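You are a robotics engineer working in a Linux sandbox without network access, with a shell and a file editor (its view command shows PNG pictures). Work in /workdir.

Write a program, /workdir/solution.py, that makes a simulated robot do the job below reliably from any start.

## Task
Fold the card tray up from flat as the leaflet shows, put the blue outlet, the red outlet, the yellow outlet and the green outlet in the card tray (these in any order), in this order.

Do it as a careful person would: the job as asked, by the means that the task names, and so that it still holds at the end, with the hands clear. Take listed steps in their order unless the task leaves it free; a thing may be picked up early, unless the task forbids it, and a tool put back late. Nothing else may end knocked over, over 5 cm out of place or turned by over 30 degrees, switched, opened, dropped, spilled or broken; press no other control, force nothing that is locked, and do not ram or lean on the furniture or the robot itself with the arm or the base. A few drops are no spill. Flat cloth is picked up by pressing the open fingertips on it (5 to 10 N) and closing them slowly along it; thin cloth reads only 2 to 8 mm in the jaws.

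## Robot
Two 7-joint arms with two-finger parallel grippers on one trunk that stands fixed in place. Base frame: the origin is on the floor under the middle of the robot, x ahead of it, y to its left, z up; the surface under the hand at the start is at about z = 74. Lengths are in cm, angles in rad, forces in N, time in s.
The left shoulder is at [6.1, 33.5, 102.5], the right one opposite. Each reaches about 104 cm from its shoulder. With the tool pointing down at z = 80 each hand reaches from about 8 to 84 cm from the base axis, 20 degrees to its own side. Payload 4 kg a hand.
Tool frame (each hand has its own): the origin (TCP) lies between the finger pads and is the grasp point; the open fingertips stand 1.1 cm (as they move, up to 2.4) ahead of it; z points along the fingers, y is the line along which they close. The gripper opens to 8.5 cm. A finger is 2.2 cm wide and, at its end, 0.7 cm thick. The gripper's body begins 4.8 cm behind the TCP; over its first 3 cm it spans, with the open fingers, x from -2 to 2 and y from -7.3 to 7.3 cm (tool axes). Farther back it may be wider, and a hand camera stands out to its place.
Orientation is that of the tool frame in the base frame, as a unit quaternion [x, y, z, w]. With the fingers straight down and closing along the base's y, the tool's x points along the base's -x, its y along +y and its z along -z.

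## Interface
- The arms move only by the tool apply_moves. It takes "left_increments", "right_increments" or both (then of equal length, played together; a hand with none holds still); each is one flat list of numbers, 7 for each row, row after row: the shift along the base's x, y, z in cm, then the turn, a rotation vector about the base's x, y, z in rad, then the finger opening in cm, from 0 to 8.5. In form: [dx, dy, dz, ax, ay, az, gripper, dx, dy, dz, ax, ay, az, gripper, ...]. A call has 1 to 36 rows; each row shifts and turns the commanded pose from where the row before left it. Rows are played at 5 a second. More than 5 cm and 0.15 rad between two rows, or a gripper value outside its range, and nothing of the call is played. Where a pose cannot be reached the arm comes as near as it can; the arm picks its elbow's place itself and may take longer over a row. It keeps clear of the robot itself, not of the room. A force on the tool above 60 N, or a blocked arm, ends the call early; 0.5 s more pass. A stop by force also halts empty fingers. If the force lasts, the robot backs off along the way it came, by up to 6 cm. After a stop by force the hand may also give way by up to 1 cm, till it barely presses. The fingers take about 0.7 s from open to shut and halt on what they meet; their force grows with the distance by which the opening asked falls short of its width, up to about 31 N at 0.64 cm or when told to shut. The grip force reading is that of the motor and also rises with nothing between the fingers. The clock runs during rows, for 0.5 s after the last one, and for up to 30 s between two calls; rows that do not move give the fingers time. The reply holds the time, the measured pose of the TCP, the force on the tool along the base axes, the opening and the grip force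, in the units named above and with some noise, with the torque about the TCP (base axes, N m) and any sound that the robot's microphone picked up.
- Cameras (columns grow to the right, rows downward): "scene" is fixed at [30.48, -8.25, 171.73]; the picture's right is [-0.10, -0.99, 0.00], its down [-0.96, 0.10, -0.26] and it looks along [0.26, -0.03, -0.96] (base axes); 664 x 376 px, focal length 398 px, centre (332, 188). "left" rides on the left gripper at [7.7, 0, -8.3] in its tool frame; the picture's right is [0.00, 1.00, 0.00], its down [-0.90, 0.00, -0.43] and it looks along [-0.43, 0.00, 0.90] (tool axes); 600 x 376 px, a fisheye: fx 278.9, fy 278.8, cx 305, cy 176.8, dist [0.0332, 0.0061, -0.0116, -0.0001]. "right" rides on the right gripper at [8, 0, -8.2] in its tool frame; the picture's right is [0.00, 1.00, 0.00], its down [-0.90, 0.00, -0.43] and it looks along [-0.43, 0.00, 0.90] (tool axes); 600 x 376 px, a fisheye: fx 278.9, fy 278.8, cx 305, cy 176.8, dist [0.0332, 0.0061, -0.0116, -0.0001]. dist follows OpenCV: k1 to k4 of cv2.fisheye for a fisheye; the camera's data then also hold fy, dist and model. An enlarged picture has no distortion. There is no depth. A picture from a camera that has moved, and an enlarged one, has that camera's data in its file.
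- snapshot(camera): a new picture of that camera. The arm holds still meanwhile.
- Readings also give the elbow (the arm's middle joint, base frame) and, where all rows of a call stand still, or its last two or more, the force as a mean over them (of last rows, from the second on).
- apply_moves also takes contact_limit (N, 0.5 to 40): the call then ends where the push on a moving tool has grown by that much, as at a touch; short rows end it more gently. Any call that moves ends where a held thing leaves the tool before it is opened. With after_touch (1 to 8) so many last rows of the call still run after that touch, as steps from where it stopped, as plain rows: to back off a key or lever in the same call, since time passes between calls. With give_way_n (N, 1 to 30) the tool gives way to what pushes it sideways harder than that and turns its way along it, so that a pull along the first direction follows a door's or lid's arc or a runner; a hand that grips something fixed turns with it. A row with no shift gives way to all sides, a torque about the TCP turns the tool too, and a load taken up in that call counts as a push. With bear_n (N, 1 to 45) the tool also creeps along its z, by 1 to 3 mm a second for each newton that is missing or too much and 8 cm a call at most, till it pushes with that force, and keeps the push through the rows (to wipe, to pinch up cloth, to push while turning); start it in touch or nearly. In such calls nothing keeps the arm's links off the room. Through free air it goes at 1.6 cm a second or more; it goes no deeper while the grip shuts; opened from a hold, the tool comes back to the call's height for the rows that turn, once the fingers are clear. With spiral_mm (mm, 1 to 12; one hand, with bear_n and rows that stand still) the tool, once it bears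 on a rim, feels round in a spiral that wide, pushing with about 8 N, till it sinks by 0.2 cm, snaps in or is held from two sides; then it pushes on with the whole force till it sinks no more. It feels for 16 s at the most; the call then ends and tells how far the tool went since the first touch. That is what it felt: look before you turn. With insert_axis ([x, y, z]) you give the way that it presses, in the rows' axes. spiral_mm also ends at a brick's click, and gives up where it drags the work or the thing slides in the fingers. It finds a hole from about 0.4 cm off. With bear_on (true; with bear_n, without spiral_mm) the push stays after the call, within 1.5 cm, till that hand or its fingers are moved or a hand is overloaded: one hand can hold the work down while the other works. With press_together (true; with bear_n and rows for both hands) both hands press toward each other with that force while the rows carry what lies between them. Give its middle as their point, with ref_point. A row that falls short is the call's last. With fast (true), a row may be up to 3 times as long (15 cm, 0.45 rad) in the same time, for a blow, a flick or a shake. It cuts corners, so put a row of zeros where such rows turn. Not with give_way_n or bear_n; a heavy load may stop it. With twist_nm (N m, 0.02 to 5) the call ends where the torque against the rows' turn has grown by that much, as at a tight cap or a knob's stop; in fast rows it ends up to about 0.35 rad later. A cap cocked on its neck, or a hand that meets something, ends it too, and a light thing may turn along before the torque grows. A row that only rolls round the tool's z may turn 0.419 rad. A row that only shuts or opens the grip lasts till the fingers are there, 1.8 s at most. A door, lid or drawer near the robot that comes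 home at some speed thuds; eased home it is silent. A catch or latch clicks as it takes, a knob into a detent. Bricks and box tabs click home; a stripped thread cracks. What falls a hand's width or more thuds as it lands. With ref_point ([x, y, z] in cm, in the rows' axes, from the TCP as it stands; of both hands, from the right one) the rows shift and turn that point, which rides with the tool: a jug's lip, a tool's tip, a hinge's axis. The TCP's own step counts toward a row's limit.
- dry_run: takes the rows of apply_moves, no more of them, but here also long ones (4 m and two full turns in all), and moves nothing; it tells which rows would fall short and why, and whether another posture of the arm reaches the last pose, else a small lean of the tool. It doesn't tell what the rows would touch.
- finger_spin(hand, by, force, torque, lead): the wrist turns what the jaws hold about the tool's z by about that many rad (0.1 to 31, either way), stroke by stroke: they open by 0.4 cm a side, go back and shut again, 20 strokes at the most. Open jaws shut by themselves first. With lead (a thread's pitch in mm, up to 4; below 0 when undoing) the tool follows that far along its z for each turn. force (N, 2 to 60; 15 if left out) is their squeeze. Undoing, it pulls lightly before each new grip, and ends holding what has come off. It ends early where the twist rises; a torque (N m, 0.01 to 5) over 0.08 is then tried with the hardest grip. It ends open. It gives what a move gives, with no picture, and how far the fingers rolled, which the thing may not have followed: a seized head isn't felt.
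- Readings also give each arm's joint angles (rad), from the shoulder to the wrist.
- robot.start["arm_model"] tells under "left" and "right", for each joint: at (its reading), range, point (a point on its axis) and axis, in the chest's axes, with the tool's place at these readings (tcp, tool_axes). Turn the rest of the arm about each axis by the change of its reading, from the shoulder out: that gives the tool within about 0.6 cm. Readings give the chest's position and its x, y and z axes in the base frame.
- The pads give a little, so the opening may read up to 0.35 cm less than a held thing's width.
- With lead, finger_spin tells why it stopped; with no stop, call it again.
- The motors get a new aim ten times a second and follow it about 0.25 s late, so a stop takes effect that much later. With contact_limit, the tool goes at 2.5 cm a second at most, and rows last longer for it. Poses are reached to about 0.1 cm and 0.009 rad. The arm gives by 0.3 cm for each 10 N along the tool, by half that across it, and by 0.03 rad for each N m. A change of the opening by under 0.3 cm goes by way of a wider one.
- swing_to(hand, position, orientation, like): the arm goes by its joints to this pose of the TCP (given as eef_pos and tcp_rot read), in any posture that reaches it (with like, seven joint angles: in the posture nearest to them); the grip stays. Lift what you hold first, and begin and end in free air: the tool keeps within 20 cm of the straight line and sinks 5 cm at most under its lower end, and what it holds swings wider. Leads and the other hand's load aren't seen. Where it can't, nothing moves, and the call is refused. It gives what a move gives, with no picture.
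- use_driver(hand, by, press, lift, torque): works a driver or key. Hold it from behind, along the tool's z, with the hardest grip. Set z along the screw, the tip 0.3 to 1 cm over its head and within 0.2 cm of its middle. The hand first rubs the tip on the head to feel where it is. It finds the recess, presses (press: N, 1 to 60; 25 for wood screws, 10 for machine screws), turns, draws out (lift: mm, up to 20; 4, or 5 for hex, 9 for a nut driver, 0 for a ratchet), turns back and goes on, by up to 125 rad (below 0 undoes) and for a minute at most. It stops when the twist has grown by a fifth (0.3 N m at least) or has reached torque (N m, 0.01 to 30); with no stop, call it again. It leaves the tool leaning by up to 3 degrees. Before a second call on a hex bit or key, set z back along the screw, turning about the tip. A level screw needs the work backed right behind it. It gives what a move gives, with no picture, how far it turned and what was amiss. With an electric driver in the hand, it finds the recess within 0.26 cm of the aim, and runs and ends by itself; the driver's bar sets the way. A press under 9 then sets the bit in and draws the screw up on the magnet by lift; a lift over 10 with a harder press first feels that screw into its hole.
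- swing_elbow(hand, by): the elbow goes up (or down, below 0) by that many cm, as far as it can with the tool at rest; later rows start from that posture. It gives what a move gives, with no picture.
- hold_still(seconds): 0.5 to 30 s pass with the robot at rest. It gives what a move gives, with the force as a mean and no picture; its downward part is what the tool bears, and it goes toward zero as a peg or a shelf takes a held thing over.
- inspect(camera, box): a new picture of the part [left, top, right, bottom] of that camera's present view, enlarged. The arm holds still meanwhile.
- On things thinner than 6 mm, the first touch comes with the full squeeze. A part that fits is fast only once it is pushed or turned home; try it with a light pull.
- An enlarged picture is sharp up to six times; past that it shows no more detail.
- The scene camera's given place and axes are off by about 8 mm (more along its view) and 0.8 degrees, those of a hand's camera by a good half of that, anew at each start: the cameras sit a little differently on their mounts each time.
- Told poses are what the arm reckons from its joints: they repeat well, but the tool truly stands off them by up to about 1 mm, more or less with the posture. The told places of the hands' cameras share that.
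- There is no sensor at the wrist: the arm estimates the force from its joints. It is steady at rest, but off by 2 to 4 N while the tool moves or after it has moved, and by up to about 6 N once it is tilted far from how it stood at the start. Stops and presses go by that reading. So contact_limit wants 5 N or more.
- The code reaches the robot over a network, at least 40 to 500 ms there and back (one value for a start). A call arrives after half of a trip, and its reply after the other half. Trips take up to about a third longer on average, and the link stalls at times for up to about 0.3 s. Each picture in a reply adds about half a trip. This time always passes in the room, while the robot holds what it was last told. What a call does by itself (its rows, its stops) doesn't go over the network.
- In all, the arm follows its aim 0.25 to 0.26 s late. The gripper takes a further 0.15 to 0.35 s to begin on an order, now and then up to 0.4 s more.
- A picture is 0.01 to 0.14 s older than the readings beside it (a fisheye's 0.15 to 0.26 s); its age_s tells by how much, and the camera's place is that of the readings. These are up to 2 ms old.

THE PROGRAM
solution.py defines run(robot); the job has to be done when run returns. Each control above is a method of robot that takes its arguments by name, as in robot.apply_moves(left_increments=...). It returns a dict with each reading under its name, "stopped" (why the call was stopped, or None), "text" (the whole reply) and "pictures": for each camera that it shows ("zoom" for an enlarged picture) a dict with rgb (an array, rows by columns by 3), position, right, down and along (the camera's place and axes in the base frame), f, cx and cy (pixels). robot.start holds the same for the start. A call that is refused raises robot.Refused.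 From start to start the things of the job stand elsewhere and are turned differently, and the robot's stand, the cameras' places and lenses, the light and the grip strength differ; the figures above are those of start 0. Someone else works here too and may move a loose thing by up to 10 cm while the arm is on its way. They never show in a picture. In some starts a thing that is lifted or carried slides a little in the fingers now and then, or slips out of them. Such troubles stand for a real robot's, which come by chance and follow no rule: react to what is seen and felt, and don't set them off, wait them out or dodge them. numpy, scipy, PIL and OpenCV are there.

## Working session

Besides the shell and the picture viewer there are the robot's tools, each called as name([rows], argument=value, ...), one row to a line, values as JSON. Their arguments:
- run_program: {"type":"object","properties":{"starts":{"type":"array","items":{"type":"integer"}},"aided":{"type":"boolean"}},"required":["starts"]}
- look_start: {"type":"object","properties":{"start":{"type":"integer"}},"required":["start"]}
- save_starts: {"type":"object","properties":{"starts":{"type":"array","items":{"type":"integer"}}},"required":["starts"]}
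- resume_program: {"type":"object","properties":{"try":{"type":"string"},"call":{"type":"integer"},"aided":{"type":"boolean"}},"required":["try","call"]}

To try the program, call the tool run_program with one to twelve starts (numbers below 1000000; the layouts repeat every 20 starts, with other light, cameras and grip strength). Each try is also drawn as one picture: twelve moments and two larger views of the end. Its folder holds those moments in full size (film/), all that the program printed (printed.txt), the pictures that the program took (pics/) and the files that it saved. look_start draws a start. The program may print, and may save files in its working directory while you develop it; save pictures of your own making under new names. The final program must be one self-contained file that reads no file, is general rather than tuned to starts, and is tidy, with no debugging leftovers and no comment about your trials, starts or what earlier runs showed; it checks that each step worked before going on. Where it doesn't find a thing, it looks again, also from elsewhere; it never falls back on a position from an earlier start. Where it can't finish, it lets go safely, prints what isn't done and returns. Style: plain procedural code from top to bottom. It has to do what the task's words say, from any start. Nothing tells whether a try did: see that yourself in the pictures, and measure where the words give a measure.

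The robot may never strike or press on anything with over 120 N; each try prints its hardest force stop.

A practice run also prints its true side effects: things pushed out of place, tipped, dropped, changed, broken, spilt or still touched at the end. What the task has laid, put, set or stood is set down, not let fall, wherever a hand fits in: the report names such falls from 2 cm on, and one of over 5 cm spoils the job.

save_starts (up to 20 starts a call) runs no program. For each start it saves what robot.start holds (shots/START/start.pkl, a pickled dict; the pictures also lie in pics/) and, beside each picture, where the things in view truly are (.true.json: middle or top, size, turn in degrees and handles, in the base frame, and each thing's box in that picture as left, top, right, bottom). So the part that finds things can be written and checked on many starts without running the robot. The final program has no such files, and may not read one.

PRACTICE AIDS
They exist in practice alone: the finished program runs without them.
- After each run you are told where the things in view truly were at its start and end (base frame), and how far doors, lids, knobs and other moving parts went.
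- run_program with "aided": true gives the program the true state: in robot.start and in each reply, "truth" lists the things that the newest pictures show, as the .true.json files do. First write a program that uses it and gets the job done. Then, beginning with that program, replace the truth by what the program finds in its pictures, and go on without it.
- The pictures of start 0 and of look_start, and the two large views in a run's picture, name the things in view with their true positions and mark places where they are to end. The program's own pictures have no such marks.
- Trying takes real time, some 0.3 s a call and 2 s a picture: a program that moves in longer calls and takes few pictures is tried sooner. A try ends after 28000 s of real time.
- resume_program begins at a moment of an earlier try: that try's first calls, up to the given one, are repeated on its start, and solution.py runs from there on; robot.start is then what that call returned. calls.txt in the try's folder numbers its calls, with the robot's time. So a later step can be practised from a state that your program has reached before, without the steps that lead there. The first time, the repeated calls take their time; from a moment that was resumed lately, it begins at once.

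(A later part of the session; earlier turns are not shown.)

run_program(starts=[46,50,51,52,53,54], aided=true)

```text
start 46: the program ran to its end; ended at 985 s after 420 calls; force stops 0; side effects: none; picture: runs/042_start46/film.png
truly, at the start (base frame, cm): card tray middle [45.7, 18.7, 74.1], turned -106.0 degrees; blue outlet middle [64.6, 22.2, 76.9], turned -6.0 degrees; card tray inside top [46.0, 18.6, 74.3], turned -106.0 degrees; red outlet middle [64.4, 3.9, 76.9], turned -172.0 degrees; yellow outlet middle [68.4, -17.6, 76.9], turned -115.0 degrees; green outlet middle [63.2, -7.9, 76.9], turned -159.0 degrees; card tray left outer wall middle [49.5, 32.4, 74.1], turned to 0.0 degrees (shut 90.0, open 0.0); card tray left wall top middle [50.5, 36.0, 74.1], turned to 0.0 degrees (shut 90.0, open 0.0); card tray left front ear middle [39.7, 34.4, 74.1], turned to 0.0 degrees (shut 90.0, open 0.0); card tray left back ear middle [58.9, 29.0, 74.1], turned to 0.0 degrees (shut 90.0, open 0.0); card tray front wall middle [36.0, 21.4, 74.1], turned to 0.0 degrees (shut 90.0, open 0.0); card tray left inner wall middle [51.5, 39.6, 74.1], turned to 0.0 degrees (shut 90.0, open 0.0); card tray back wall middle [55.3, 16.0, 74.1], turned to 0.0 degrees (shut 90.0, open 0.0); card tray right outer wall middle [41.8, 5.0, 74.1], turned to 0.0 degrees (shut 90.0, open 0.0); card tray right inner wall middle [39.8, -2.1, 74.1], turned to 0.0 degrees (shut 90.0, open 0.0); card tray right front ear middle [32.5, 8.4, 74.1], turned to 0.0 degrees (shut 90.0, open 0.0)
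truly, at the end (base frame, cm): card tray middle [43.6, 16.8, 74.1], turned -105.0 degrees; blue outlet middle [47.6, 19.6, 77.2], turned -15.0 degrees; card tray inside top [44.0, 16.7, 74.3], turned -105.0 degrees; red outlet middle [39.6, 14.2, 77.2], turned 165.0 degrees; yellow outlet middle [45.7, 12.5, 77.2], turned 165.0 degrees; green outlet middle [41.9, 22.4, 77.2], turned 165.0 degrees; lamp barrel middle [55.4, -48.5, 75.6], turned -90.0 degrees; frosted lens middle [55.4, -57.5, 75.2], turned -90.0 degrees; card tray left wall top middle [46.4, 27.0, 81.0], turned to 88.1 degrees (shut 90.0, open 0.0); card tray left front ear middle [42.6, 28.0, 77.6], turned to 89.6 degrees (shut 90.0, open 0.0); glare ring middle [55.4, -66.5, 74.9], turned -90.0 degrees; card tray left outer wall middle [46.5, 27.3, 77.6], turned to 89.6 degrees (shut 90.0, open 0.0); card tray left inner wall middle [46.3, 26.6, 77.6], turned to 91.2 degrees (shut 90.0, open 0.0); card tray left back ear middle [50.1, 25.9, 77.6], turned to 89.6 degrees (shut 90.0, open 0.0); heat sink middle [67.4, -55.5, 75.2], turned -90.0 degrees; card tray front wall middle [37.0, 18.6, 77.6], turned to 86.0 degrees (shut 90.0, open 0.0)
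truly, parts that move: card tray left outer wall turns from 90 (shut) to 0 (open) degrees: 0 at the start, 0 to 90.4 on the way, 89.6 at the end; card tray left wall top turns from 90 (shut) to 0 (open) degrees: 0 at the start, 0 to 98 on the way, 88.1 at the end; card tray left front ear turns from 90 (shut) to 0 (open) degrees: 0 at the start, -26.3 to 145.8 on the way, 89.6 at the end; card tray left back ear turns from 90 (shut) to 0 (open) degrees: 0 at the start, -27.9 to 143.6 on the way, 89.6 at the end; card tray front wall turns from 90 (shut) to 0 (open) degrees: 0 at the start, 0 to 146 on the way, 86 at the end; card tray left inner wall turns from 90 (shut) to 0 (open) degrees: 0 at the start, 0 to 109.8 on the way, 91.2 at the end; card tray back wall turns from 90 (shut) to 0 (open) degrees: 0 at the start, 0 to 147.2 on the way, 85.9 at the end; card tray right outer wall turns from 90 (shut) to 0 (open) degrees: 0 at the start, 0 to 90.4 on the way, 89.6 at the end
[420] Not done: []

start 50: the program ran to its end; ended at 1015 s after 443 calls; force stops 0; side effects: none; picture: runs/042_start50/film.png
truly, at the start (base frame, cm): card tray middle [40.4, -5.9, 74.1], turned -74.0 degrees; blue outlet middle [53.4, 12.8, 76.9], turned 110.0 degrees; card tray inside top [40.8, -5.8, 74.3], turned -74.0 degrees; red outlet middle [64.8, 10.4, 76.9], turned 110.0 degrees; yellow outlet middle [61.5, 0.1, 76.9], turned 161.0 degrees; green outlet middle [62.0, -17.1, 76.9], turned -88.0 degrees; card tray left back ear middle [46.3, 9.8, 74.1], turned to 0.0 degrees (shut 90.0, open 0.0); card tray right wall top middle [45.4, -23.2, 74.1], turned to 0.0 degrees (shut 90.0, open 0.0); card tray right inner wall middle [46.4, -26.7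, 74.1], turned to 0.0 degrees (shut 90.0, open 0.0); card tray right outer wall middle [44.4, -19.6, 74.1], turned to 0.0 degrees (shut 90.0, open 0.0); card tray right back ear middle [53.7, -16.1, 74.1], turned to 0.0 degrees (shut 90.0, open 0.0); card tray left wall top middle [35.5, 11.4, 74.1], turned to 0.0 degrees (shut 90.0, open 0.0); card tray left outer wall middle [36.5, 7.8, 74.1], turned to 0.0 degrees (shut 90.0, open 0.0); card tray left inner wall middle [34.5, 15.0, 74.1], turned to 0.0 degrees (shut 90.0, open 0.0); card tray back wall middle [50.1, -3.1, 74.1], turned to 0.0 degrees (shut 90.0, open 0.0); card tray right front ear middle [34.6, -21.6, 74.1], turned to 0.0 degrees (shut 90.0, open 0.0)
truly, at the end (base frame, cm): card tray middle [38.4, 0.1, 74.1], turned -75.0 degrees; blue outlet middle [34.2, 3.7, 77.2], turned -165.0 degrees; card tray inside top [38.8, 0.2, 74.3], turned -75.0 degrees; red outlet middle [42.2, -2.8, 77.2], turned -165.0 degrees; yellow outlet middle [36.3, -4.3, 77.2], turned -165.0 degrees; green outlet middle [40.0, 5.5, 77.2], turned -165.0 degrees; lamp barrel middle [50.4, -63.5, 75.6], turned -90.0 degrees; frosted lens middle [50.4, -72.5, 75.2], turned -90.0 degrees; heat sink middle [62.4, -70.5, 75.2], turned -90.0 degrees; glare ring middle [50.4, -81.5, 74.9], turned -90.0 degrees
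truly, parts that move: card tray left back ear turns from 90 (shut) to 0 (open) degrees: 0 at the start, -28 to 146.3 on the way, 89.6 at the end; card tray right wall top turns from 90 (shut) to 0 (open) degrees: 0 at the start, 0 to 98.1 on the way, 88 at the end; card tray right inner wall turns from 90 (shut) to 0 (open) degrees: 0 at the start, 0 to 109.3 on the way, 91.4 at the end; card tray right outer wall turns from 90 (shut) to 0 (open) degrees: 0 at the start, 0 to 90.4 on the way, 89.6 at the end; card tray right back ear turns from 90 (shut) to 0 (open) degrees: 0 at the start, -28 to 143.6 on the way, 89.6 at the end; card tray left wall top turns from 90 (shut) to 0 (open) degrees: 0 at the start, 0 to 98.3 on the way, 88.6 at the end; card tray left outer wall turns from 90 (shut) to 0 (open) degrees: 0 at the start, 0 to 90.4 on the way, 89.6 at the end; card tray left inner wall turns from 90 (shut) to 0 (open) degrees: 0 at the start, 0 to 110.2 on the way, 90.8 at the end
[443] Not done: []

start 51: the program ran to its end; ended at 994 s after 416 calls; force stops 0; side effects: none; picture: runs/042_start51/film.png
truly, at the start (base frame, cm): card tray middle [41.6, -3.9, 74.1], turned -56.0 degrees; blue outlet middle [62.4, 29.6, 76.9], turned 56.0 degrees; card tray inside top [41.9, -3.7, 74.3], turned -56.0 degrees; red outlet middle [61.0, 13.8, 76.9], turned -105.0 degrees; yellow outlet middle [63.9, 4.6, 76.9], turned -131.0 degrees; green outlet middle [66.2, -14.4, 76.9], turned -5.0 degrees; card tray left back ear middle [42.1, 12.8, 74.1], turned to 0.0 degrees (shut 90.0, open 0.0); card tray right front ear middle [41.0, -20.7, 74.1], turned to 0.0 degrees (shut 90.0, open 0.0); card tray right outer wall middle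 [49.7, -15.7, 74.1], turned to 0.0 degrees (shut 90.0, open 0.0); card tray right wall top middle [51.8, -18.8, 74.1], turned to 0.0 degrees (shut 90.0, open 0.0); card tray front wall middle [33.3, -9.6, 74.1], turned to 0.0 degrees (shut 90.0, open 0.0); card tray right inner wall middle [53.9, -21.8, 74.1], turned to 0.0 degrees (shut 90.0, open 0.0); card tray right back ear middle [57.4, -9.5, 74.1], turned to 0.0 degrees (shut 90.0, open 0.0); card tray back wall middle [49.9, 1.8, 74.1], turned to 0.0 degrees (shut 90.0, open 0.0); card tray left wall top middle [31.4, 10.9, 74.1], turned to 0.0 degrees (shut 90.0, open 0.0); card tray left outer wall middle [33.5, 7.8, 74.1], turned to 0.0 degrees (shut 90.0, open 0.0)
truly, at the end (base frame, cm): card tray middle [43.1, 3.5, 74.1], turned -74.0 degrees; blue outlet middle [41.5, -2.2, 77.2], turned 15.0 degrees; card tray inside top [43.5, 3.6, 74.3], turned -74.0 degrees; red outlet middle [38.9, 7.2, 77.2], turned -165.0 degrees; yellow outlet middle [44.7, 9.0, 77.2], turned -164.0 degrees; green outlet middle [47.4, -0.4, 77.2], turned 16.0 degrees; lamp barrel middle [50.4, -53.5, 75.6], turned -90.0 degrees; frosted lens middle [50.4, -62.5, 75.2], turned -90.0 degrees; glare ring middle [50.4, -71.5, 74.9], turned -90.0 degrees; heat sink middle [62.4, -60.5, 75.2], turned -90.0 degrees; diode board middle [60.4, -71.0, 74.9], turned -90.0 degrees; card tray left wall top middle [40.3, 13.6, 81.0], turned to 88.5 degrees (shut 90.0, open 0.0)
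truly, parts that move: card tray left back ear turns from 90 (shut) to 0 (open) degrees: 0 at the start, -33.3 to 145.6 on the way, 89.6 at the end; card tray right front ear turns from 90 (shut) to 0 (open) degrees: 0 at the start, -27.9 to 144.2 on the way, 89.6 at the end; card tray right outer wall turns from 90 (shut) to 0 (open) degrees: 0 at the start, 0 to 90.4 on the way, 89.6 at the end; card tray right wall top turns from 90 (shut) to 0 (open) degrees: 0 at the start, 0 to 97.7 on the way, 86.9 at the end; card tray front wall turns from 90 (shut) to 0 (open) degrees: 0 at the start, 0 to 147.1 on the way, 85.9 at the end; card tray right inner wall turns from 90 (shut) to 0 (open) degrees: 0 at the start, 0 to 109.2 on the way, 92.5 at the end; card tray right back ear turns from 90 (shut) to 0 (open) degrees: 0 at the start, -33.3 to 144.2 on the way, 89.6 at the end; card tray back wall turns from 90 (shut) to 0 (open) degrees: 0 at the start, 0 to 148.4 on the way, 85.9 at the end
[416] Not done: []

start 52: the program ran to its end; ended at 1105 s after 424 calls; force stops 0; side effects: none; picture: runs/042_start52/film.png
truly, at the start (base frame, cm): card tray middle [48.4, -11.9, 74.1], turned -88.0 degrees; blue outlet middle [63.0, 23.7, 76.9], turned -113.0 degrees; card tray inside top [48.8, -11.9, 74.3], turned -88.0 degrees; red outlet middle [68.5, 0.3, 76.9], turned -55.0 degrees; yellow outlet middle [69.7, -9.4, 76.9], turned -162.0 degrees; green outlet middle [67.2, -19.1, 76.9], turned -67.0 degrees; card tray left inner wall middle [47.8, 9.8, 74.1], turned to 0.0 degrees (shut 90.0, open 0.0); card tray left wall top middle [47.9, 6.1, 74.1], turned to 0.0 degrees (shut 90.0, open 0.0); card tray left outer wall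 middle [48.0, 2.4, 74.1], turned to 0.0 degrees (shut 90.0, open 0.0); card tray left back ear middle [58.0, 1.9, 74.1], turned to 0.0 degrees (shut 90.0, open 0.0); card tray right wall top middle [49.0, -29.9, 74.1], turned to 0.0 degrees (shut 90.0, open 0.0); card tray right inner wall middle [49.1, -33.5, 74.1], turned to 0.0 degrees (shut 90.0, open 0.0); card tray right outer wall middle [48.9, -26.1, 74.1], turned to 0.0 degrees (shut 90.0, open 0.0); card tray right back ear middle [58.7, -25.1, 74.1], turned to 0.0 degrees (shut 90.0, open 0.0); card tray right front ear middle [38.9, -25.7, 74.1], turned to 0.0 degrees (shut 90.0, open 0.0); card tray left front ear middle [38.1, 1.3, 74.1], turned to 0.0 degrees (shut 90.0, open 0.0)
truly, at the end (base frame, cm): card tray middle [47.4, -5.6, 74.1], turned -85.0 degrees; blue outlet middle [43.9, -1.0, 77.2], turned -174.0 degrees; card tray inside top [47.8, -5.6, 74.3], turned -85.0 degrees; red outlet middle [49.9, -1.7, 77.2], turned 5.0 degrees; yellow outlet middle [50.9, -9.0, 77.2], turned -174.0 degrees; green outlet middle [44.6, -10.9, 77.2], turned 6.0 degrees; lamp barrel middle [55.4, -58.5, 75.6], turned -90.0 degrees; frosted lens middle [55.4, -67.5, 75.2], turned -90.0 degrees; glare ring middle [55.4, -76.5, 74.9], turned -90.0 degrees; heat sink middle [67.4, -65.5, 75.2], turned -90.0 degrees; card tray right wall top middle [48.4, -16.1, 81.0], turned to 87.4 degrees (shut 90.0, open 0.0); card tray right front ear middle [44.5, -16.4, 77.6], turned to 89.6 degrees (shut 90.0, open 0.0)
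truly, parts that move: card tray left inner wall turns from 90 (shut) to 0 (open) degrees: 0 at the start, -0.1 to 109.4 on the way, 92.9 at the end; card tray left wall top turns from 90 (shut) to 0 (open) degrees: 0 at the start, -0.1 to 97.7 on the way, 86.5 at the end; card tray left outer wall turns from 90 (shut) to 0 (open) degrees: 0 at the start, 0 to 90.4 on the way, 89.6 at the end; card tray left back ear turns from 90 (shut) to 0 (open) degrees: 0 at the start, -27.9 to 142.9 on the way, 89.6 at the end; card tray right wall top turns from 90 (shut) to 0 (open) degrees: 0 at the start, 0 to 98.3 on the way, 87.4 at the end; card tray right inner wall turns from 90 (shut) to 0 (open) degrees: 0 at the start, 0 to 108.8 on the way, 92 at the end; card tray right outer wall turns from 90 (shut) to 0 (open) degrees: 0 at the start, 0 to 90.4 on the way, 89.6 at the end; card tray right back ear turns from 90 (shut) to 0 (open) degrees: 0 at the start, -27.9 to 143.6 on the way, 89.6 at the end
[424] Not done: []

start 53: the program ran to its end; ended at 1146 s after 423 calls; force stops 0; side effects: none; picture: runs/042_start53/film.png
truly, at the start (base frame, cm): card tray middle [37.9, -0.8, 74.1], turned -96.0 degrees; blue outlet middle [65.1, 19.7, 76.9], turned -180.0 degrees; card tray inside top [38.3, -0.8, 74.3], turned -96.0 degrees; red outlet middle [59.6, 5.5, 76.9], turned 179.0 degrees; yellow outlet middle [64.3, -6.5, 76.9], turned 89.0 degrees; green outlet middle [63.0, -20.0, 76.9], turned -9.0 degrees; card tray left back ear middle [49.1, 11.7, 74.1], turned to 0.0 degrees (shut 90.0, open 0.0); card tray left wall top middle [39.6, 17.1, 74.1], turned to 0.0 degrees (shut 90.0, open 0.0); card tray left inner wall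 middle [40.0, 20.8, 74.1], turned to 0.0 degrees (shut 90.0, open 0.0); card tray left outer wall middle [39.3, 13.4, 74.1], turned to 0.0 degrees (shut 90.0, open 0.0); card tray right back ear middle [46.4, -15.2, 74.1], turned to 0.0 degrees (shut 90.0, open 0.0); card tray back wall middle [47.9, -1.8, 74.1], turned to 0.0 degrees (shut 90.0, open 0.0); card tray right outer wall middle [36.5, -15.0, 74.1], turned to 0.0 degrees (shut 90.0, open 0.0); card tray right wall top middle [36.1, -18.7, 74.1], turned to 0.0 degrees (shut 90.0, open 0.0); card tray right inner wall middle [35.7, -22.4, 74.1], turned to 0.0 degrees (shut 90.0, open 0.0); card tray left front ear middle [29.3, 13.6, 74.1], turned to 0.0 degrees (shut 90.0, open 0.0)
truly, at the end (base frame, cm): card tray middle [42.3, 5.0, 74.1], turned -90.0 degrees; blue outlet middle [45.4, 1.5, 77.2], turned 180.0 degrees; card tray inside top [42.7, 5.0, 74.3], turned -90.0 degrees; red outlet middle [39.3, 9.8, 77.2], turned -180.0 degrees; yellow outlet middle [45.5, 9.8, 77.2], turned 180.0 degrees; green outlet middle [39.3, 0.1, 77.2], turned 0.0 degrees; lamp barrel middle [50.4, -63.5, 75.6], turned -90.0 degrees; frosted lens middle [50.4, -72.5, 75.2], turned -90.0 degrees; heat sink middle [62.4, -70.5, 75.2], turned -90.0 degrees; glare ring middle [50.4, -81.5, 74.9], turned -90.0 degrees; card tray left wall top middle [42.4, 15.5, 81.0], turned to 88.3 degrees (shut 90.0, open 0.0); card tray left outer wall middle [42.4, 15.8, 77.6], turned to 89.6 degrees (shut 90.0, open 0.0)
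truly, parts that move: card tray left back ear turns from 90 (shut) to 0 (open) degrees: 0 at the start, -40.4 to 143.2 on the way, 89.6 at the end; card tray left wall top turns from 90 (shut) to 0 (open) degrees: 0 at the start, -0.1 to 95.7 on the way, 88.3 at the end; card tray left inner wall turns from 90 (shut) to 0 (open) degrees: 0 at the start, -0.1 to 109.1 on the way, 91.1 at the end; card tray left outer wall turns from 90 (shut) to 0 (open) degrees: 0 at the start, 0 to 90.4 on the way, 89.6 at the end; card tray right back ear turns from 90 (shut) to 0 (open) degrees: 0 at the start, -40.4 to 145.6 on the way, 89.6 at the end; card tray back wall turns from 90 (shut) to 0 (open) degrees: 0 at the start, 0 to 150.1 on the way, 86.8 at the end; card tray right outer wall turns from 90 (shut) to 0 (open) degrees: 0 at the start, 0 to 90.4 on the way, 89.6 at the end; card tray right wall top turns from 90 (shut) to 0 (open) degrees: 0 at the start, 0 to 98 on the way, 86.9 at the end
[423] Not done: []

start 54: the program ran to its end; ended at 1042 s after 420 calls; force stops 0; side effects: none; picture: runs/042_start54/film.png
truly, at the start (base frame, cm): card tray middle [45.9, -6.1, 74.1], turned -118.0 degrees; blue outlet middle [66.9, 6.1, 76.9], turned -128.0 degrees; card tray inside top [46.2, -6.3, 74.3], turned -118.0 degrees; red outlet middle [66.2, -4.5, 76.9], turned -4.0 degrees; yellow outlet middle [65.4, -19.7, 76.9], turned -53.0 degrees; green outlet middle [66.6, -32.6, 76.9], turned 88.0 degrees; card tray left wall top middle [54.4, 9.7, 74.1], turned to 0.0 degrees (shut 90.0, open 0.0); card tray left inner wall middle [56.2, 12.9, 74.1], turned to 0.0 degrees (shut 90.0, open 0.0); card tray left outer wall middle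 [52.6, 6.4, 74.1], turned to 0.0 degrees (shut 90.0, open 0.0); card tray left front ear middle [43.6, 10.5, 74.1], turned to 0.0 degrees (shut 90.0, open 0.0); card tray left back ear middle [61.0, 1.0, 74.1], turned to 0.0 degrees (shut 90.0, open 0.0); card tray right back ear middle [48.1, -22.7, 74.1], turned to 0.0 degrees (shut 90.0, open 0.0); card tray front wall middle [37.0, -1.3, 74.1], turned to 0.0 degrees (shut 90.0, open 0.0); card tray back wall middle [54.7, -10.9, 74.1], turned to 0.0 degrees (shut 90.0, open 0.0); card tray right wall top middle [37.3, -21.9, 74.1], turned to 0.0 degrees (shut 90.0, open 0.0); card tray right inner wall middle [35.5, -25.2, 74.1], turned to 0.0 degrees (shut 90.0, open 0.0)
truly, at the end (base frame, cm): card tray middle [41.4, -0.2, 74.1], turned -101.0 degrees; blue outlet middle [43.8, -4.4, 77.2], turned 169.0 degrees; card tray inside top [41.8, -0.2, 74.3], turned -101.0 degrees; red outlet middle [45.2, 2.8, 77.2], turned -10.0 degrees; yellow outlet middle [39.1, 4.1, 77.2], turned -11.0 degrees; green outlet middle [37.6, -3.1, 77.2], turned 169.0 degrees; lamp barrel middle [55.4, -63.5, 75.6], turned -90.0 degrees; frosted lens middle [55.4, -72.5, 75.2], turned -90.0 degrees; glare ring middle [55.4, -81.5, 74.9], turned -90.0 degrees
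truly, parts that move: card tray left wall top turns from 90 (shut) to 0 (open) degrees: 0 at the start, -0.1 to 98 on the way, 88 at the end; card tray left inner wall turns from 90 (shut) to 0 (open) degrees: 0 at the start, -0.1 to 108.9 on the way, 91.4 at the end; card tray left outer wall turns from 90 (shut) to 0 (open) degrees: 0 at the start, 0 to 90.4 on the way, 89.6 at the end; card tray left front ear turns from 90 (shut) to 0 (open) degrees: 0 at the start, -33.6 to 145 on the way, 89.6 at the end; card tray left back ear turns from 90 (shut) to 0 (open) degrees: 0 at the start, -31 to 144.8 on the way, 89.6 at the end; card tray right back ear turns from 90 (shut) to 0 (open) degrees: 0 at the start, -31 to 144.2 on the way, 89.6 at the end; card tray front wall turns from 90 (shut) to 0 (open) degrees: 0 at the start, 0 to 148.4 on the way, 87.3 at the end; card tray back wall turns from 90 (shut) to 0 (open) degrees: 0 at the start, 0 to 147.9 on the way, 86 at the end
[420] Not done: []
```

```bash
cd /workdir; for d in runs/042_*; do echo $d; grep -E "force|STOP|short|reach|heard|Trying" $d/log.txt | cut -c1-120; done; cat runs/042_start46/log.txt | cut -c1-150 | head -70
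```

```text
runs/042_start46
   [249] heard: click, click
   [300] heard: click, click
runs/042_start50
   [268] heard: click, click
   [311] STOP stopped in row 24 (left hand): the held thing left the tool; the commanded pose is now the
   [321] heard: click, click
runs/042_start51
   [249] heard: click, click
   [298] heard: click, click
runs/042_start52
   [251] heard: click, click
   [302] heard: click, click
runs/042_start53
   [249] heard: click, click
   [298] heard: click, click
runs/042_start54
   [251] heard: click, click
   [302] heard: click, click
  cal [ 0.19 -0.3  -0.01 -0.11 -0.   -0.36] [-0.05  0.24 -0.49 -0.23 -0.61 -0.07] err[-0.16, 0.04, 0.3] 
== [48] t=83 fold_wall(1, -1, 0.6)
  see+1 [45.6, 18.7, -105.7] err[-0.13, 0.04, 0.26] 
  see+1 [45.6, 18.7, -105.8] err[-0.13, -0.0, 0.23] 
   pinned [-2.52  3.04  0.26] [-0.6, 1.3, -1.3, 1.8, 1.1, 1.0, -0.7]
  see+1 [45.8, 18.5, -105.2] err[-0.13, -0.06, -0.25] FW=86 LFE=-12 RFE=-12
   angle ('wall', -1) 84
  see-1 [45.8, 18.6, -105.2] err[-0.09, 0.03, -0.2] LFE=-12 RFE=-12
   pinch 0.27
  see-1 [42.7, 16.5, -105.1] err[-0.05, 0.03, -0.09] LFE=-12 RFE=-12
== [98] t=213 fold_wall(1, 1, 0.6)
  see+1 [42.8, 16.5, -105.4] err[-0.03, -0.01, -0.36] LFE=-12 RFE=-12
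  see+1 [42.7, 16.5, -105.3] err[-0.08, -0.01, -0.28] FW=86 LFE=-12 RFE=-12
   pinned [-2.49 -2.91  0.27] [-0.7, 1.3, -1.3, 2.1, 1.2, 0.9, -0.9]
  see+1 [42.7, 16.3, -105.5] err[-0.06, -0.06, -0.53] BW=87 FW=86 LBE=-13 LFE=-12 RBE=-13 RFE=-12
   angle ('wall', 1) 84
== [131] t=295 fold_ears(1,)
  see+1 [42.7, 16.4, -105.5] err[-0.11, 0.03, -0.5] LBE=-13 LFE=-12 RBE=-13 RFE=-12
  see+1 [42.7, 16.4, -105.5] err[-0.07, -0.01, -0.47] BW=87 FW=86 LBE=-13 LFE=-12 RBE=-13 RFE=-12
   pinned [-4.03 -0.1   0.6 ] [-0.5, 0.9, -0.9, 2.0, 0.5, 0.6, -1.8]
  see+1 [42.9, 16.4, -105.8] err[-0.11, -0.05, 0.16] BW=82 FW=80 LBE=-13 LFE=-11 RBE=83 RFE=85
   angle ('ear', 1, -1) 85
   angle ('ear', 1, 1) 85
== [165] t=404 fold_ears(-1,)
  see-1 [42.8, 16.5, -105.9] err[-0.18, 0.09, 0.11] LBE=-13 LFE=-11 RBE=83 RFE=85
  see-1 [42.9, 16.5, -105.8] err[-0.1, 0.02, 0.22] BW=82 FW=80 LBE=-13 LFE=-11 RBE=83 RFE=85
   pinned [ 3.94 -0.08  0.58] [0.6, 0.8, -0.3, 1.8, 0.0, 0.2, -2.7]
  see-1 [43.1, 16.8, -105.6] err[-0.06, 0.07, 0.42] BW=83 FW=82 LBE=84 LFE=86 RBE=83 RFE=85
   angle ('ear', -1, -1) 85
   angle ('ear', -1, 1) 85
== [199] t=508 close_end(1, 0.6699999999999999)
  see+1 [43.1, 16.7, -105.6] err[-0.11, -0.04, 0.38] LBE=84 LFE=86 RBE=83 RFE=85
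  see+1 [43.1, 16.7, -105.6] err[-0.14, -0.04, 0.39] BW=83 FW=82 LBE=84 LFE=86 RBE=83 RFE=85
   pinned [-4.01 -0.06  0.62] [-0.5, 1.0, -0.9, 2.0, 0.5, 0.6, -1.8]
   pinch 0.3
   pinch 0.3
  see+1 [43.1, 16.6, -105.8] err[-0.17, 0.02, 0.21] BW=88 FW=87 LBE=84 LFE=86 RBE=83 RFE=85
== [224] t=561 raise_end(1, 0.6699999999999999)
   angle ('end', 1) 36
== [240] t=597 roll_end(1,)
   [249] heard: click, click
  see+1 [43.3, 16.5, -105.6] err[-0.12, -0.08, 0.43] LBE=84 LFE=86 RBE=90 RFE=90 RIW=93 ROW=90 RWT=86
   angle ('end', 1) 90
== [261] t=653 close_end(-1, 0.6699999999999999)
  see-1 [43.3, 16.7, -105.5] err[-0.11, 0.06, 0.48] LBE=84 LFE=86 RBE=90 RFE=90 RIW=93 ROW=90 RWT=86
  see-1 [43.3, 16.7, -105.6] err[-0.09, 0.05, 0.41] BW=86 FW=86 LBE=84 LFE=86 RBE=90 RFE=90 RIW=93 ROW=90 RWT=86
   pinned [ 3.91 -0.02  0.59] [0.6, 0.8, -0.3, 1.8, 0.0, 0.2, -2.6]
== [273] t=676 raise_end(-1, 0.6699999999999999)
   angle ('end', -1) 36
== [289] t=711 roll_end(-1,)
   [300] heard: click, click
  see-1 [43.5, 16.9, -105.2] err[-0.06, 0.13, -0.22] LBE=90 LFE=90 LIW=91 LOW=90 LWT=88 RBE=90 RFE=90 RIW=93 ROW=90 RWT=86
   angle ('end', -1) 90
== [312] t=772 stow('yellow',)
  exam yellow 1 [68.8, -17.8, 154.6] err [-0.1, 0.03] -0.4 q7 2.6
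  exam yellow 1 [68.9, -17.9, 154.5] err [-0.08, -0.01] -0.5 q7 0.8
   [326] lower -0.06 g6.61 [-1.0, -1.0, 0.1]
  see+1 [43.5, 16.9, -105.4] err[-0.09, 0.09, -0.39] BW=86 FW=86 LBE=90 LFE=90 LIW=91 LOW=90 LWT=88 RIW=93 ROW=90 RWT=86
   [333] lower 0.81 g5.02 [1.1, -0.7, 1.9]
  see+1 [43.5, 16.8, -105.3] err[-0.06, 0.03, -0.27] BW=86 FW=86 LFE=90 LIW=91 LOW=90 LWT=88 RFE=90 RIW=93 ROW=90 RWT=86
== [339] t=830 stow('blue',)
  exam blue -1 [64.6, 22.9, 82.7] err [-0.05, 0.06] -1.3 q7 2.5
  exam blue -1 [64.6, 22.9, 83.0] err [-0.07, 0.07] -1.0 q7 2.6
   [353] lower -0.01 g6.65 [-0.4, -0.4, 0.0]
  see-1 [43.5, 16.8, -105.3] err[-0.07, -0.01, -0.32] BW=86 FW=86 LBE=90 LFE=90 LIW=91 LOW=90 LWT=88 RIW=93 ROW=90 RWT=86
   [360] lower 0.79 g5.02 [0.3, -0.7, 0.2]
  see-1 [43.5, 16.9, -105.3] err[-0.08, 0.06, -0.29] BW=86 FW=86 LBE=90 LIW=91 LOW=90 LWT=88 RBE=90 RIW=93 ROW=90 RWT=86
== [366] t=886 stow('red',)
  exam red -1 [64.5, 3.4, 97.1] err [-0.01, 0.05] -0.9 q7 2.6
  exam red -1 [64.5, 3.4, 98.8] err [-0.03, 0.09] 0.8 q7 2.2
```

run_program(starts=[55,56,57,58,59,40], aided=true)

```text
start 55: the program ran to its end; ended at 1125 s after 475 calls; force stops 0; side effects: none; picture: runs/043_start55/film.png
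truly, at the start (base frame, cm): card tray middle [43.3, -3.5, 74.1], turned -87.0 degrees; blue outlet middle [61.4, 17.6, 76.9], turned -97.0 degrees; card tray inside top [43.7, -3.4, 74.3], turned -87.0 degrees; red outlet middle [61.9, 7.7, 76.9], turned -35.0 degrees; yellow outlet middle [64.8, -8.6, 76.9], turned -47.0 degrees; green outlet middle [59.5, -21.5, 76.9], turned -66.0 degrees; card tray left back ear middle [52.5, 10.5, 74.1], turned to 0.0 degrees (shut 90.0, open 0.0); card tray left inner wall middle [42.1, 18.2, 74.1], turned to 0.0 degrees (shut 90.0, open 0.0); card tray left wall top middle [42.3, 14.5, 74.1], turned to 0.0 degrees (shut 90.0, open 0.0); card tray left outer wall middle [42.5, 10.8, 74.1], turned to 0.0 degrees (shut 90.0, open 0.0); card tray right outer wall middle [44.1, -17.7, 74.1], turned to 0.0 degrees (shut 90.0, open 0.0); card tray right wall top middle [44.3, -21.4, 74.1], turned to 0.0 degrees (shut 90.0, open 0.0); card tray right front ear middle [34.1, -17.5, 74.1], turned to 0.0 degrees (shut 90.0, open 0.0); card tray right inner wall middle [44.5, -25.1, 74.1], turned to 0.0 degrees (shut 90.0, open 0.0); card tray right back ear middle [53.9, -16.4, 74.1], turned to 0.0 degrees (shut 90.0, open 0.0); card tray left front ear middle [32.7, 9.5, 74.1], turned to 0.0 degrees (shut 90.0, open 0.0)
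truly, at the end (base frame, cm): card tray middle [43.0, 2.8, 74.1], turned -91.0 degrees; blue outlet middle [39.8, -0.8, 77.2], turned 180.0 degrees; card tray inside top [43.4, 2.8, 74.3], turned -91.0 degrees; red outlet middle [46.1, 6.4, 77.2], turned 0.0 degrees; yellow outlet middle [46.0, -2.2, 77.2], turned -1.0 degrees; green outlet middle [40.0, 6.4, 77.2], turned -1.0 degrees; lamp barrel middle [50.4, -53.5, 75.6], turned -90.0 degrees; frosted lens middle [50.4, -62.5, 75.2], turned -90.0 degrees; glare ring middle [50.4, -71.5, 74.9], turned -90.0 degrees; heat sink middle [62.4, -60.5, 75.2], turned -90.0 degrees; diode board middle [60.4, -71.0, 74.9], turned -90.0 degrees
truly, parts that move: card tray left back ear turns from 90 (shut) to 0 (open) degrees: 0 at the start, -27.9 to 143.9 on the way, 89.6 at the end; card tray left inner wall turns from 90 (shut) to 0 (open) degrees: 0 at the start, -0.1 to 109.3 on the way, 91.3 at the end; card tray left wall top turns from 90 (shut) to 0 (open) degrees: 0 at the start, -0.1 to 97.5 on the way, 88.1 at the end; card tray left outer wall turns from 90 (shut) to 0 (open) degrees: 0 at the start, 0 to 90.4 on the way, 89.6 at the end; card tray right outer wall turns from 90 (shut) to 0 (open) degrees: 0 at the start, 0 to 90.4 on the way, 89.6 at the end; card tray right wall top turns from 90 (shut) to 0 (open) degrees: 0 at the start, 0 to 96.9 on the way, 86.9 at the end; card tray right front ear turns from 90 (shut) to 0 (open) degrees: 0 at the start, -27.9 to 146.6 on the way, 89.6 at the end; card tray right inner wall turns from 90 (shut) to 0 (open) degrees: 0 at the start, 0 to 109.6 on the way, 92.5 at the end
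[261] Trying again, since the tabs are not in their slots
[475] Not done: []

start 56: the program ran to its end; ended at 1099 s after 464 calls; force stops 0; side effects: none; picture: runs/043_start56/film.png
truly, at the start (base frame, cm): card tray middle [42.7, -9.7, 74.1], turned -117.0 degrees; blue outlet middle [66.6, 24.1, 76.9], turned -57.0 degrees; card tray inside top [43.1, -9.9, 74.3], turned -117.0 degrees; red outlet middle [65.8, -3.7, 76.9], turned 23.0 degrees; yellow outlet middle [67.3, 10.4, 76.9], turned -95.0 degrees; green outlet middle [65.2, -13.7, 76.9], turned 118.0 degrees; card tray right back ear middle [45.4, -26.2, 74.1], turned to 0.0 degrees (shut 90.0, open 0.0); card tray back wall middle [51.7, -14.3, 74.1], turned to 0.0 degrees (shut 90.0, open 0.0); card tray right outer wall middle [36.2, -22.4, 74.1], turned to 0.0 degrees (shut 90.0, open 0.0); card tray right wall top middle [34.5, -25.7, 74.1], turned to 0.0 degrees (shut 90.0, open 0.0); card tray right inner wall middle [32.8, -29.0, 74.1], turned to 0.0 degrees (shut 90.0, open 0.0); card tray left front ear middle [40.1, 6.8, 74.1], turned to 0.0 degrees (shut 90.0, open 0.0); card tray left inner wall middle [52.6, 9.6, 74.1], turned to 0.0 degrees (shut 90.0, open 0.0); card tray left wall top middle [50.9, 6.3, 74.1], turned to 0.0 degrees (shut 90.0, open 0.0); card tray right front ear middle [27.7, -17.2, 74.1], turned to 0.0 degrees (shut 90.0, open 0.0); card tray left outer wall middle [49.2, 3.0, 74.1], turned to 0.0 degrees (shut 90.0, open 0.0)
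truly, at the end (base frame, cm): card tray middle [43.7, -1.6, 74.1], turned -104.0 degrees; blue outlet middle [47.6, 1.1, 77.2], turned -15.0 degrees; card tray inside top [44.1, -1.7, 74.3], turned -104.0 degrees; red outlet middle [39.5, -5.6, 77.2], turned -15.0 degrees; yellow outlet middle [45.5, -7.2, 77.2], turned -14.0 degrees; green outlet middle [42.1, 3.9, 77.2], turned 166.0 degrees; lamp barrel middle [55.4, -58.5, 75.6], turned -90.0 degrees; frosted lens middle [55.4, -67.5, 75.2], turned -90.0 degrees; glare ring middle [55.4, -76.5, 74.9], turned -90.0 degrees; heat sink middle [67.4, -65.5, 75.2], turned -90.0 degrees
truly, parts that move: card tray right back ear turns from 90 (shut) to 0 (open) degrees: 0 at the start, -27.9 to 146 on the way, 89.6 at the end; card tray back wall turns from 90 (shut) to 0 (open) degrees: 0 at the start, 0 to 147 on the way, 86.2 at the end; card tray right outer wall turns from 90 (shut) to 0 (open) degrees: 0 at the start, 0 to 90.4 on the way, 89.6 at the end; card tray right wall top turns from 90 (shut) to 0 (open) degrees: 0 at the start, 0 to 97.9 on the way, 87.7 at the end; card tray right inner wall turns from 90 (shut) to 0 (open) degrees: 0 at the start, 0 to 109.6 on the way, 91.7 at the end; card tray left front ear turns from 90 (shut) to 0 (open) degrees: 0 at the start, -31.3 to 145.4 on the way, 89.6 at the end; card tray left inner wall turns from 90 (shut) to 0 (open) degrees: 0 at the start, 0 to 109.3 on the way, 92.3 at the end; card tray left wall top turns from 90 (shut) to 0 (open) degrees: 0 at the start, 0 to 97.9 on the way, 87 at the end
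[128] Trying again, since the long wall stands at only 0 degrees
[464] Not done: []

start 57: the program ran to its end; ended at 1030 s after 434 calls; force stops 0; side effects: none; picture: runs/043_start57/film.png
truly, at the start (base frame, cm): card tray middle [42.8, 3.5, 74.1], turned -69.0 degrees; blue outlet middle [60.0, 18.4, 76.9], turned -35.0 degrees; card tray inside top [43.2, 3.6, 74.3], turned -69.0 degrees; red outlet middle [61.9, 6.3, 76.9], turned -148.0 degrees; yellow outlet middle [64.3, -8.4, 76.9], turned -113.0 degrees; green outlet middle [64.4, -19.6, 76.9], turned 107.0 degrees; card tray right inner wall middle [50.4, -16.8, 74.1], turned to 0.0 degrees (shut 90.0, open 0.0); card tray right wall top middle [49.2, -13.4, 74.1], turned to 0.0 degrees (shut 90.0, open 0.0); card tray left back ear middle [47.4, 19.6, 74.1], turned to 0.0 degrees (shut 90.0, open 0.0); card tray right outer wall middle [47.8, -9.9, 74.1], turned to 0.0 degrees (shut 90.0, open 0.0); card tray right back ear middle [56.9, -5.7, 74.1], turned to 0.0 degrees (shut 90.0, open 0.0); card tray left wall top middle [36.5, 20.3, 74.1], turned to 0.0 degrees (shut 90.0, open 0.0); card tray left outer wall middle [37.8, 16.8, 74.1], turned to 0.0 degrees (shut 90.0, open 0.0); card tray left inner wall middle [35.2, 23.8, 74.1], turned to 0.0 degrees (shut 90.0, open 0.0); card tray right front ear middle [38.3, -12.6, 74.1], turned to 0.0 degrees (shut 90.0, open 0.0); card tray back wall middle [52.3, 7.0, 74.1], turned to 0.0 degrees (shut 90.0, open 0.0)
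truly, at the end (base frame, cm): card tray middle [41.7, 9.7, 74.1], turned -95.0 degrees; blue outlet middle [38.9, 13.5, 77.2], turned -5.0 degrees; card tray inside top [42.1, 9.7, 74.3], turned -95.0 degrees; red outlet middle [38.3, 6.4, 77.2], turned 174.0 degrees; yellow outlet middle [44.6, 5.7, 77.2], turned 175.0 degrees; green outlet middle [45.4, 14.3, 77.2], turned 174.0 degrees; lamp barrel middle [50.4, -53.5, 75.6], turned -90.0 degrees; frosted lens middle [50.4, -62.5, 75.2], turned -90.0 degrees; glare ring middle [50.4, -71.5, 74.9], turned -90.0 degrees; heat sink middle [62.4, -60.5, 75.2], turned -90.0 degrees; card tray left wall top middle [42.7, 20.2, 81.0], turned to 88.7 degrees (shut 90.0, open 0.0); card tray left front ear middle [38.8, 20.5, 77.6], turned to 89.6 degrees (shut 90.0, open 0.0); card tray left outer wall middle [42.7, 20.5, 77.6], turned to 89.6 degrees (shut 90.0, open 0.0); diode board middle [60.4, -71.0, 74.9], turned -90.0 degrees; card tray left inner wall middle [42.6, 19.8, 77.6], turned to 90.7 degrees (shut 90.0, open 0.0); card tray left back ear middle [46.5, 19.8, 77.6], turned to 89.6 degrees (shut 90.0, open 0.0)
truly, parts that move: card tray right inner wall turns from 90 (shut) to 0 (open) degrees: 0 at the start, 0 to 109 on the way, 92.7 at the end; card tray right wall top turns from 90 (shut) to 0 (open) degrees: 0 at the start, 0 to 97.2 on the way, 86.7 at the end; card tray left back ear turns from 90 (shut) to 0 (open) degrees: 0 at the start, -27.9 to 145.4 on the way, 89.6 at the end; card tray right outer wall turns from 90 (shut) to 0 (open) degrees: 0 at the start, 0 to 90.4 on the way, 89.6 at the end; card tray right back ear turns from 90 (shut) to 0 (open) degrees: 0 at the start, -27.9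 to 146.3 on the way, 89.6 at the end; card tray left wall top turns from 90 (shut) to 0 (open) degrees: 0 at the start, 0 to 98.1 on the way, 88.7 at the end; card tray left outer wall turns from 90 (shut) to 0 (open) degrees: 0 at the start, 0 to 90.4 on the way, 89.6 at the end; card tray left inner wall turns from 90 (shut) to 0 (open) degrees: 0 at the start, 0 to 109.4 on the way, 90.7 at the end
[434] Not done: []

start 58: the program ran to its end; ended at 981 s after 435 calls; force stops 0; side effects: none; picture: runs/043_start58/film.png
truly, at the start (base frame, cm): card tray middle [43.1, 20.0, 74.1], turned -95.0 degrees; blue outlet middle [61.5, 11.5, 76.9], turned -46.0 degrees; card tray inside top [43.5, 20.0, 74.3], turned -95.0 degrees; red outlet middle [62.4, 23.1, 76.9], turned 80.0 degrees; yellow outlet middle [60.2, 32.9, 76.9], turned -5.0 degrees; green outlet middle [63.8, -11.6, 76.9], turned 26.0 degrees; card tray right inner wall middle [41.1, -1.6, 74.1], turned to 0.0 degrees (shut 90.0, open 0.0); card tray right wall top middle [41.4, 2.1, 74.1], turned to 0.0 degrees (shut 90.0, open 0.0); card tray right outer wall middle [41.8, 5.8, 74.1], turned to 0.0 degrees (shut 90.0, open 0.0); card tray right front ear middle [32.0, 7.5, 74.1], turned to 0.0 degrees (shut 90.0, open 0.0); card tray left inner wall middle [45.1, 41.6, 74.1], turned to 0.0 degrees (shut 90.0, open 0.0); card tray left wall top middle [44.8, 37.9, 74.1], turned to 0.0 degrees (shut 90.0, open 0.0); card tray right back ear middle [51.7, 5.6, 74.1], turned to 0.0 degrees (shut 90.0, open 0.0); card tray left outer wall middle [44.4, 34.2, 74.1], turned to 0.0 degrees (shut 90.0, open 0.0); card tray left back ear middle [54.2, 32.5, 74.1], turned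 to 0.0 degrees (shut 90.0, open 0.0); card tray front wall middle [33.1, 20.9, 74.1], turned to 0.0 degrees (shut 90.0, open 0.0)
truly, at the end (base frame, cm): card tray middle [41.3, 26.6, 74.1], turned -100.0 degrees; blue outlet middle [44.9, 29.6, 77.2], turned -11.0 degrees; card tray inside top [41.7, 26.5, 74.3], turned -100.0 degrees; red outlet middle [37.7, 23.4, 77.2], turned 169.0 degrees; yellow outlet middle [39.0, 30.8, 77.2], turned -10.0 degrees; green outlet middle [43.5, 21.3, 77.2], turned -11.0 degrees; card tray left wall top middle [43.1, 36.9, 81.0], turned to 89.1 degrees (shut 90.0, open 0.0); card tray left front ear middle [39.3, 37.6, 77.6], turned to 89.6 degrees (shut 90.0, open 0.0); card tray left outer wall middle [43.2, 37.3, 77.6], turned to 89.6 degrees (shut 90.0, open 0.0); card tray left inner wall middle [43.1, 36.6, 77.6], turned to 90.3 degrees (shut 90.0, open 0.0); lamp barrel middle [50.4, -48.5, 75.6], turned -90.0 degrees; card tray left back ear middle [46.9, 36.3, 77.6], turned to 89.6 degrees (shut 90.0, open 0.0); frosted lens middle [50.4, -57.5, 75.2], turned -90.0 degrees; glare ring middle [50.4, -66.5, 74.9], turned -90.0 degrees; card tray front wall middle [34.5, 27.8, 77.6], turned to 85.9 degrees (shut 90.0, open 0.0); heat sink middle [62.4, -55.5, 75.2], turned -90.0 degrees
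truly, parts that move: card tray right inner wall turns from 90 (shut) to 0 (open) degrees: 0 at the start, 0 to 108.8 on the way, 93.8 at the end; card tray right wall top turns from 90 (shut) to 0 (open) degrees: 0 at the start, 0 to 97.6 on the way, 85.6 at the end; card tray right outer wall turns from 90 (shut) to 0 (open) degrees: 0 at the start, 0 to 90.4 on the way, 89.6 at the end; card tray right front ear turns from 90 (shut) to 0 (open) degrees: 0 at the start, -27.9 to 144 on the way, 89.6 at the end; card tray left inner wall turns from 90 (shut) to 0 (open) degrees: 0 at the start, 0 to 109.8 on the way, 90.3 at the end; card tray left wall top turns from 90 (shut) to 0 (open) degrees: 0 at the start, -0.1 to 97.8 on the way, 89.1 at the end; card tray right back ear turns from 90 (shut) to 0 (open) degrees: 0 at the start, -27.9 to 147 on the way, 89.6 at the end; card tray left outer wall turns from 90 (shut) to 0 (open) degrees: 0 at the start, 0 to 90.4 on the way, 89.6 at the end
[435] Not done: []

start 59: the program ran to its end; ended at 951 s after 424 calls; force stops 0; side effects: none; picture: runs/043_start59/film.png
truly, at the start (base frame, cm): card tray middle [36.8, 7.4, 74.1], turned -66.0 degrees; blue outlet middle [62.3, 17.2, 76.9], turned 44.0 degrees; card tray inside top [37.2, 7.6, 74.3], turned -66.0 degrees; red outlet middle [64.7, 31.6, 76.9], turned -84.0 degrees; yellow outlet middle [65.3, -2.1, 76.9], turned 97.0 degrees; green outlet middle [68.2, -11.2, 76.9], turned 4.0 degrees; card tray right inner wall middle [45.5, -12.4, 74.1], turned to 0.0 degrees (shut 90.0, open 0.0); card tray left back ear middle [40.5, 23.7, 74.1], turned to 0.0 degrees (shut 90.0, open 0.0); card tray right wall top middle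 [44.1, -9.1, 74.1], turned to 0.0 degrees (shut 90.0, open 0.0); card tray back wall middle [46.1, 11.4, 74.1], turned to 0.0 degrees (shut 90.0, open 0.0); card tray right outer wall middle [42.6, -5.6, 74.1], turned to 0.0 degrees (shut 90.0, open 0.0); card tray right back ear middle [51.3, -1.0, 74.1], turned to 0.0 degrees (shut 90.0, open 0.0); card tray left outer wall middle [31.1, 20.5, 74.1], turned to 0.0 degrees (shut 90.0, open 0.0); card tray left wall top middle [29.6, 23.9, 74.1], turned to 0.0 degrees (shut 90.0, open 0.0); card tray right front ear middle [33.2, -8.9, 74.1], turned to 0.0 degrees (shut 90.0, open 0.0); card tray left inner wall middle [28.1, 27.2, 74.1], turned to 0.0 degrees (shut 90.0, open 0.0)
truly, at the end (base frame, cm): card tray middle [46.2, 14.1, 74.1], turned -90.0 degrees; blue outlet middle [42.9, 18.0, 77.2], turned 0.0 degrees; card tray inside top [46.6, 14.1, 74.3], turned -90.0 degrees; red outlet middle [49.2, 17.8, 77.2], turned 0.0 degrees; yellow outlet middle [43.0, 10.6, 77.2], turned -180.0 degrees; green outlet middle [49.3, 9.1, 77.2], turned 1.0 degrees; lamp barrel middle [50.4, -48.5, 75.6], turned -90.0 degrees; frosted lens middle [50.4, -57.5, 75.2], turned -90.0 degrees; glare ring middle [50.4, -66.5, 74.9], turned -90.0 degrees; card tray left wall top middle [46.1, 24.6, 81.0], turned to 88.1 degrees (shut 90.0, open 0.0); heat sink middle [62.4, -55.5, 75.2], turned -90.0 degrees; card tray left front ear middle [42.2, 24.6, 77.6], turned to 89.6 degrees (shut 90.0, open 0.0); card tray left outer wall middle [46.1, 25.0, 77.6], turned to 89.6 degrees (shut 90.0, open 0.0); card tray left inner wall middle [46.1, 24.2, 77.6], turned to 91.3 degrees (shut 90.0, open 0.0); diode board middle [60.4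, -66.0, 74.9], turned -90.0 degrees; card tray left back ear middle [49.9, 24.6, 77.6], turned to 89.6 degrees (shut 90.0, open 0.0)
truly, parts that move: card tray right inner wall turns from 90 (shut) to 0 (open) degrees: 0 at the start, 0 to 110.3 on the way, 93.3 at the end; card tray left back ear turns from 90 (shut) to 0 (open) degrees: 0 at the start, -50.7 to 143.2 on the way, 89.6 at the end; card tray right wall top turns from 90 (shut) to 0 (open) degrees: 0 at the start, 0 to 98.2 on the way, 86.1 at the end; card tray back wall turns from 90 (shut) to 0 (open) degrees: 0 at the start, 0 to 152.9 on the way, 87.4 at the end; card tray right outer wall turns from 90 (shut) to 0 (open) degrees: 0 at the start, 0 to 90.4 on the way, 89.6 at the end; card tray right back ear turns from 90 (shut) to 0 (open) degrees: 0 at the start, -50.7 to 145.7 on the way, 89.6 at the end; card tray left outer wall turns from 90 (shut) to 0 (open) degrees: 0 at the start, 0 to 90.4 on the way, 89.6 at the end; card tray left wall top turns from 90 (shut) to 0 (open) degrees: 0 at the start, -0.1 to 98.3 on the way, 88.1 at the end
[424] Not done: []

start 40: the program ran to its end; ended at 1115 s after 418 calls; force stops 0; side effects: none; picture: runs/043_start40/film.png
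truly, at the start (base frame, cm): card tray middle [49.2, -6.3, 74.1], turned -57.0 degrees; blue outlet middle [69.3, 11.7, 76.9], turned -44.0 degrees; card tray inside top [49.5, -6.0, 74.3], turned -57.0 degrees; red outlet middle [70.5, -10.8, 76.9], turned -93.0 degrees; yellow outlet middle [72.0, -19.6, 76.9], turned 168.0 degrees; green outlet middle [73.7, -30.9, 76.9], turned -110.0 degrees; card tray left outer wall middle [41.4, 5.7, 74.1], turned to 0.0 degrees (shut 90.0, open 0.0); card tray left back ear middle [50.1, 10.5, 74.1], turned to 0.0 degrees (shut 90.0, open 0.0); card tray left wall top middle [39.4, 8.8, 74.1], turned to 0.0 degrees (shut 90.0, open 0.0); card tray right front ear middle [48.2, -23.0, 74.1], turned to 0.0 degrees (shut 90.0, open 0.0); card tray right inner wall middle [61.0, -24.4, 74.1], turned to 0.0 degrees (shut 90.0, open 0.0); card tray left inner wall middle [37.3, 11.9, 74.1], turned to 0.0 degrees (shut 90.0, open 0.0); card tray right wall top middle [59.0, -21.3, 74.1], turned to 0.0 degrees (shut 90.0, open 0.0); card tray right outer wall middle [57.0, -18.2, 74.1], turned to 0.0 degrees (shut 90.0, open 0.0); card tray left front ear middle [33.5, -0.4, 74.1], turned to 0.0 degrees (shut 90.0, open 0.0); card tray back wall middle [57.6, -0.8, 74.1], turned to 0.0 degrees (shut 90.0, open 0.0)
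truly, at the end (base frame, cm): card tray middle [50.0, 0.2, 74.1], turned -75.0 degrees; blue outlet middle [46.1, 3.1, 77.2], turned 16.0 degrees; card tray inside top [50.4, 0.3, 74.3], turned -75.0 degrees; red outlet middle [47.9, -4.2, 77.2], turned -165.0 degrees; yellow outlet middle [51.8, 5.7, 77.2], turned -165.0 degrees; green outlet middle [54.0, -2.7, 77.2], turned -164.0 degrees; lamp barrel middle [60.4, -63.5, 75.6], turned -90.0 degrees; frosted lens middle [60.4, -72.5, 75.2], turned -90.0 degrees
truly, parts that move: card tray left outer wall turns from 90 (shut) to 0 (open) degrees: 0 at the start, 0 to 90.4 on the way, 89.6 at the end; card tray left back ear turns from 90 (shut) to 0 (open) degrees: 0 at the start, -30.6 to 144.1 on the way, 89.6 at the end; card tray left wall top turns from 90 (shut) to 0 (open) degrees: 0 at the start, 0 to 97.5 on the way, 86.5 at the end; card tray right front ear turns from 90 (shut) to 0 (open) degrees: 0 at the start, -27.6 to 146.7 on the way, 89.6 at the end; card tray right inner wall turns from 90 (shut) to 0 (open) degrees: 0 at the start, 0 to 109.6 on the way, 92.8 at the end; card tray left inner wall turns from 90 (shut) to 0 (open) degrees: 0 at the start, 0 to 108.6 on the way, 92.9 at the end; card tray right wall top turns from 90 (shut) to 0 (open) degrees: 0 at the start, 0 to 98.2 on the way, 86.6 at the end; card tray right outer wall turns from 90 (shut) to 0 (open) degrees: 0 at the start, 0 to 90.3 on the way, 89.6 at the end
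[418] Not done: []
```

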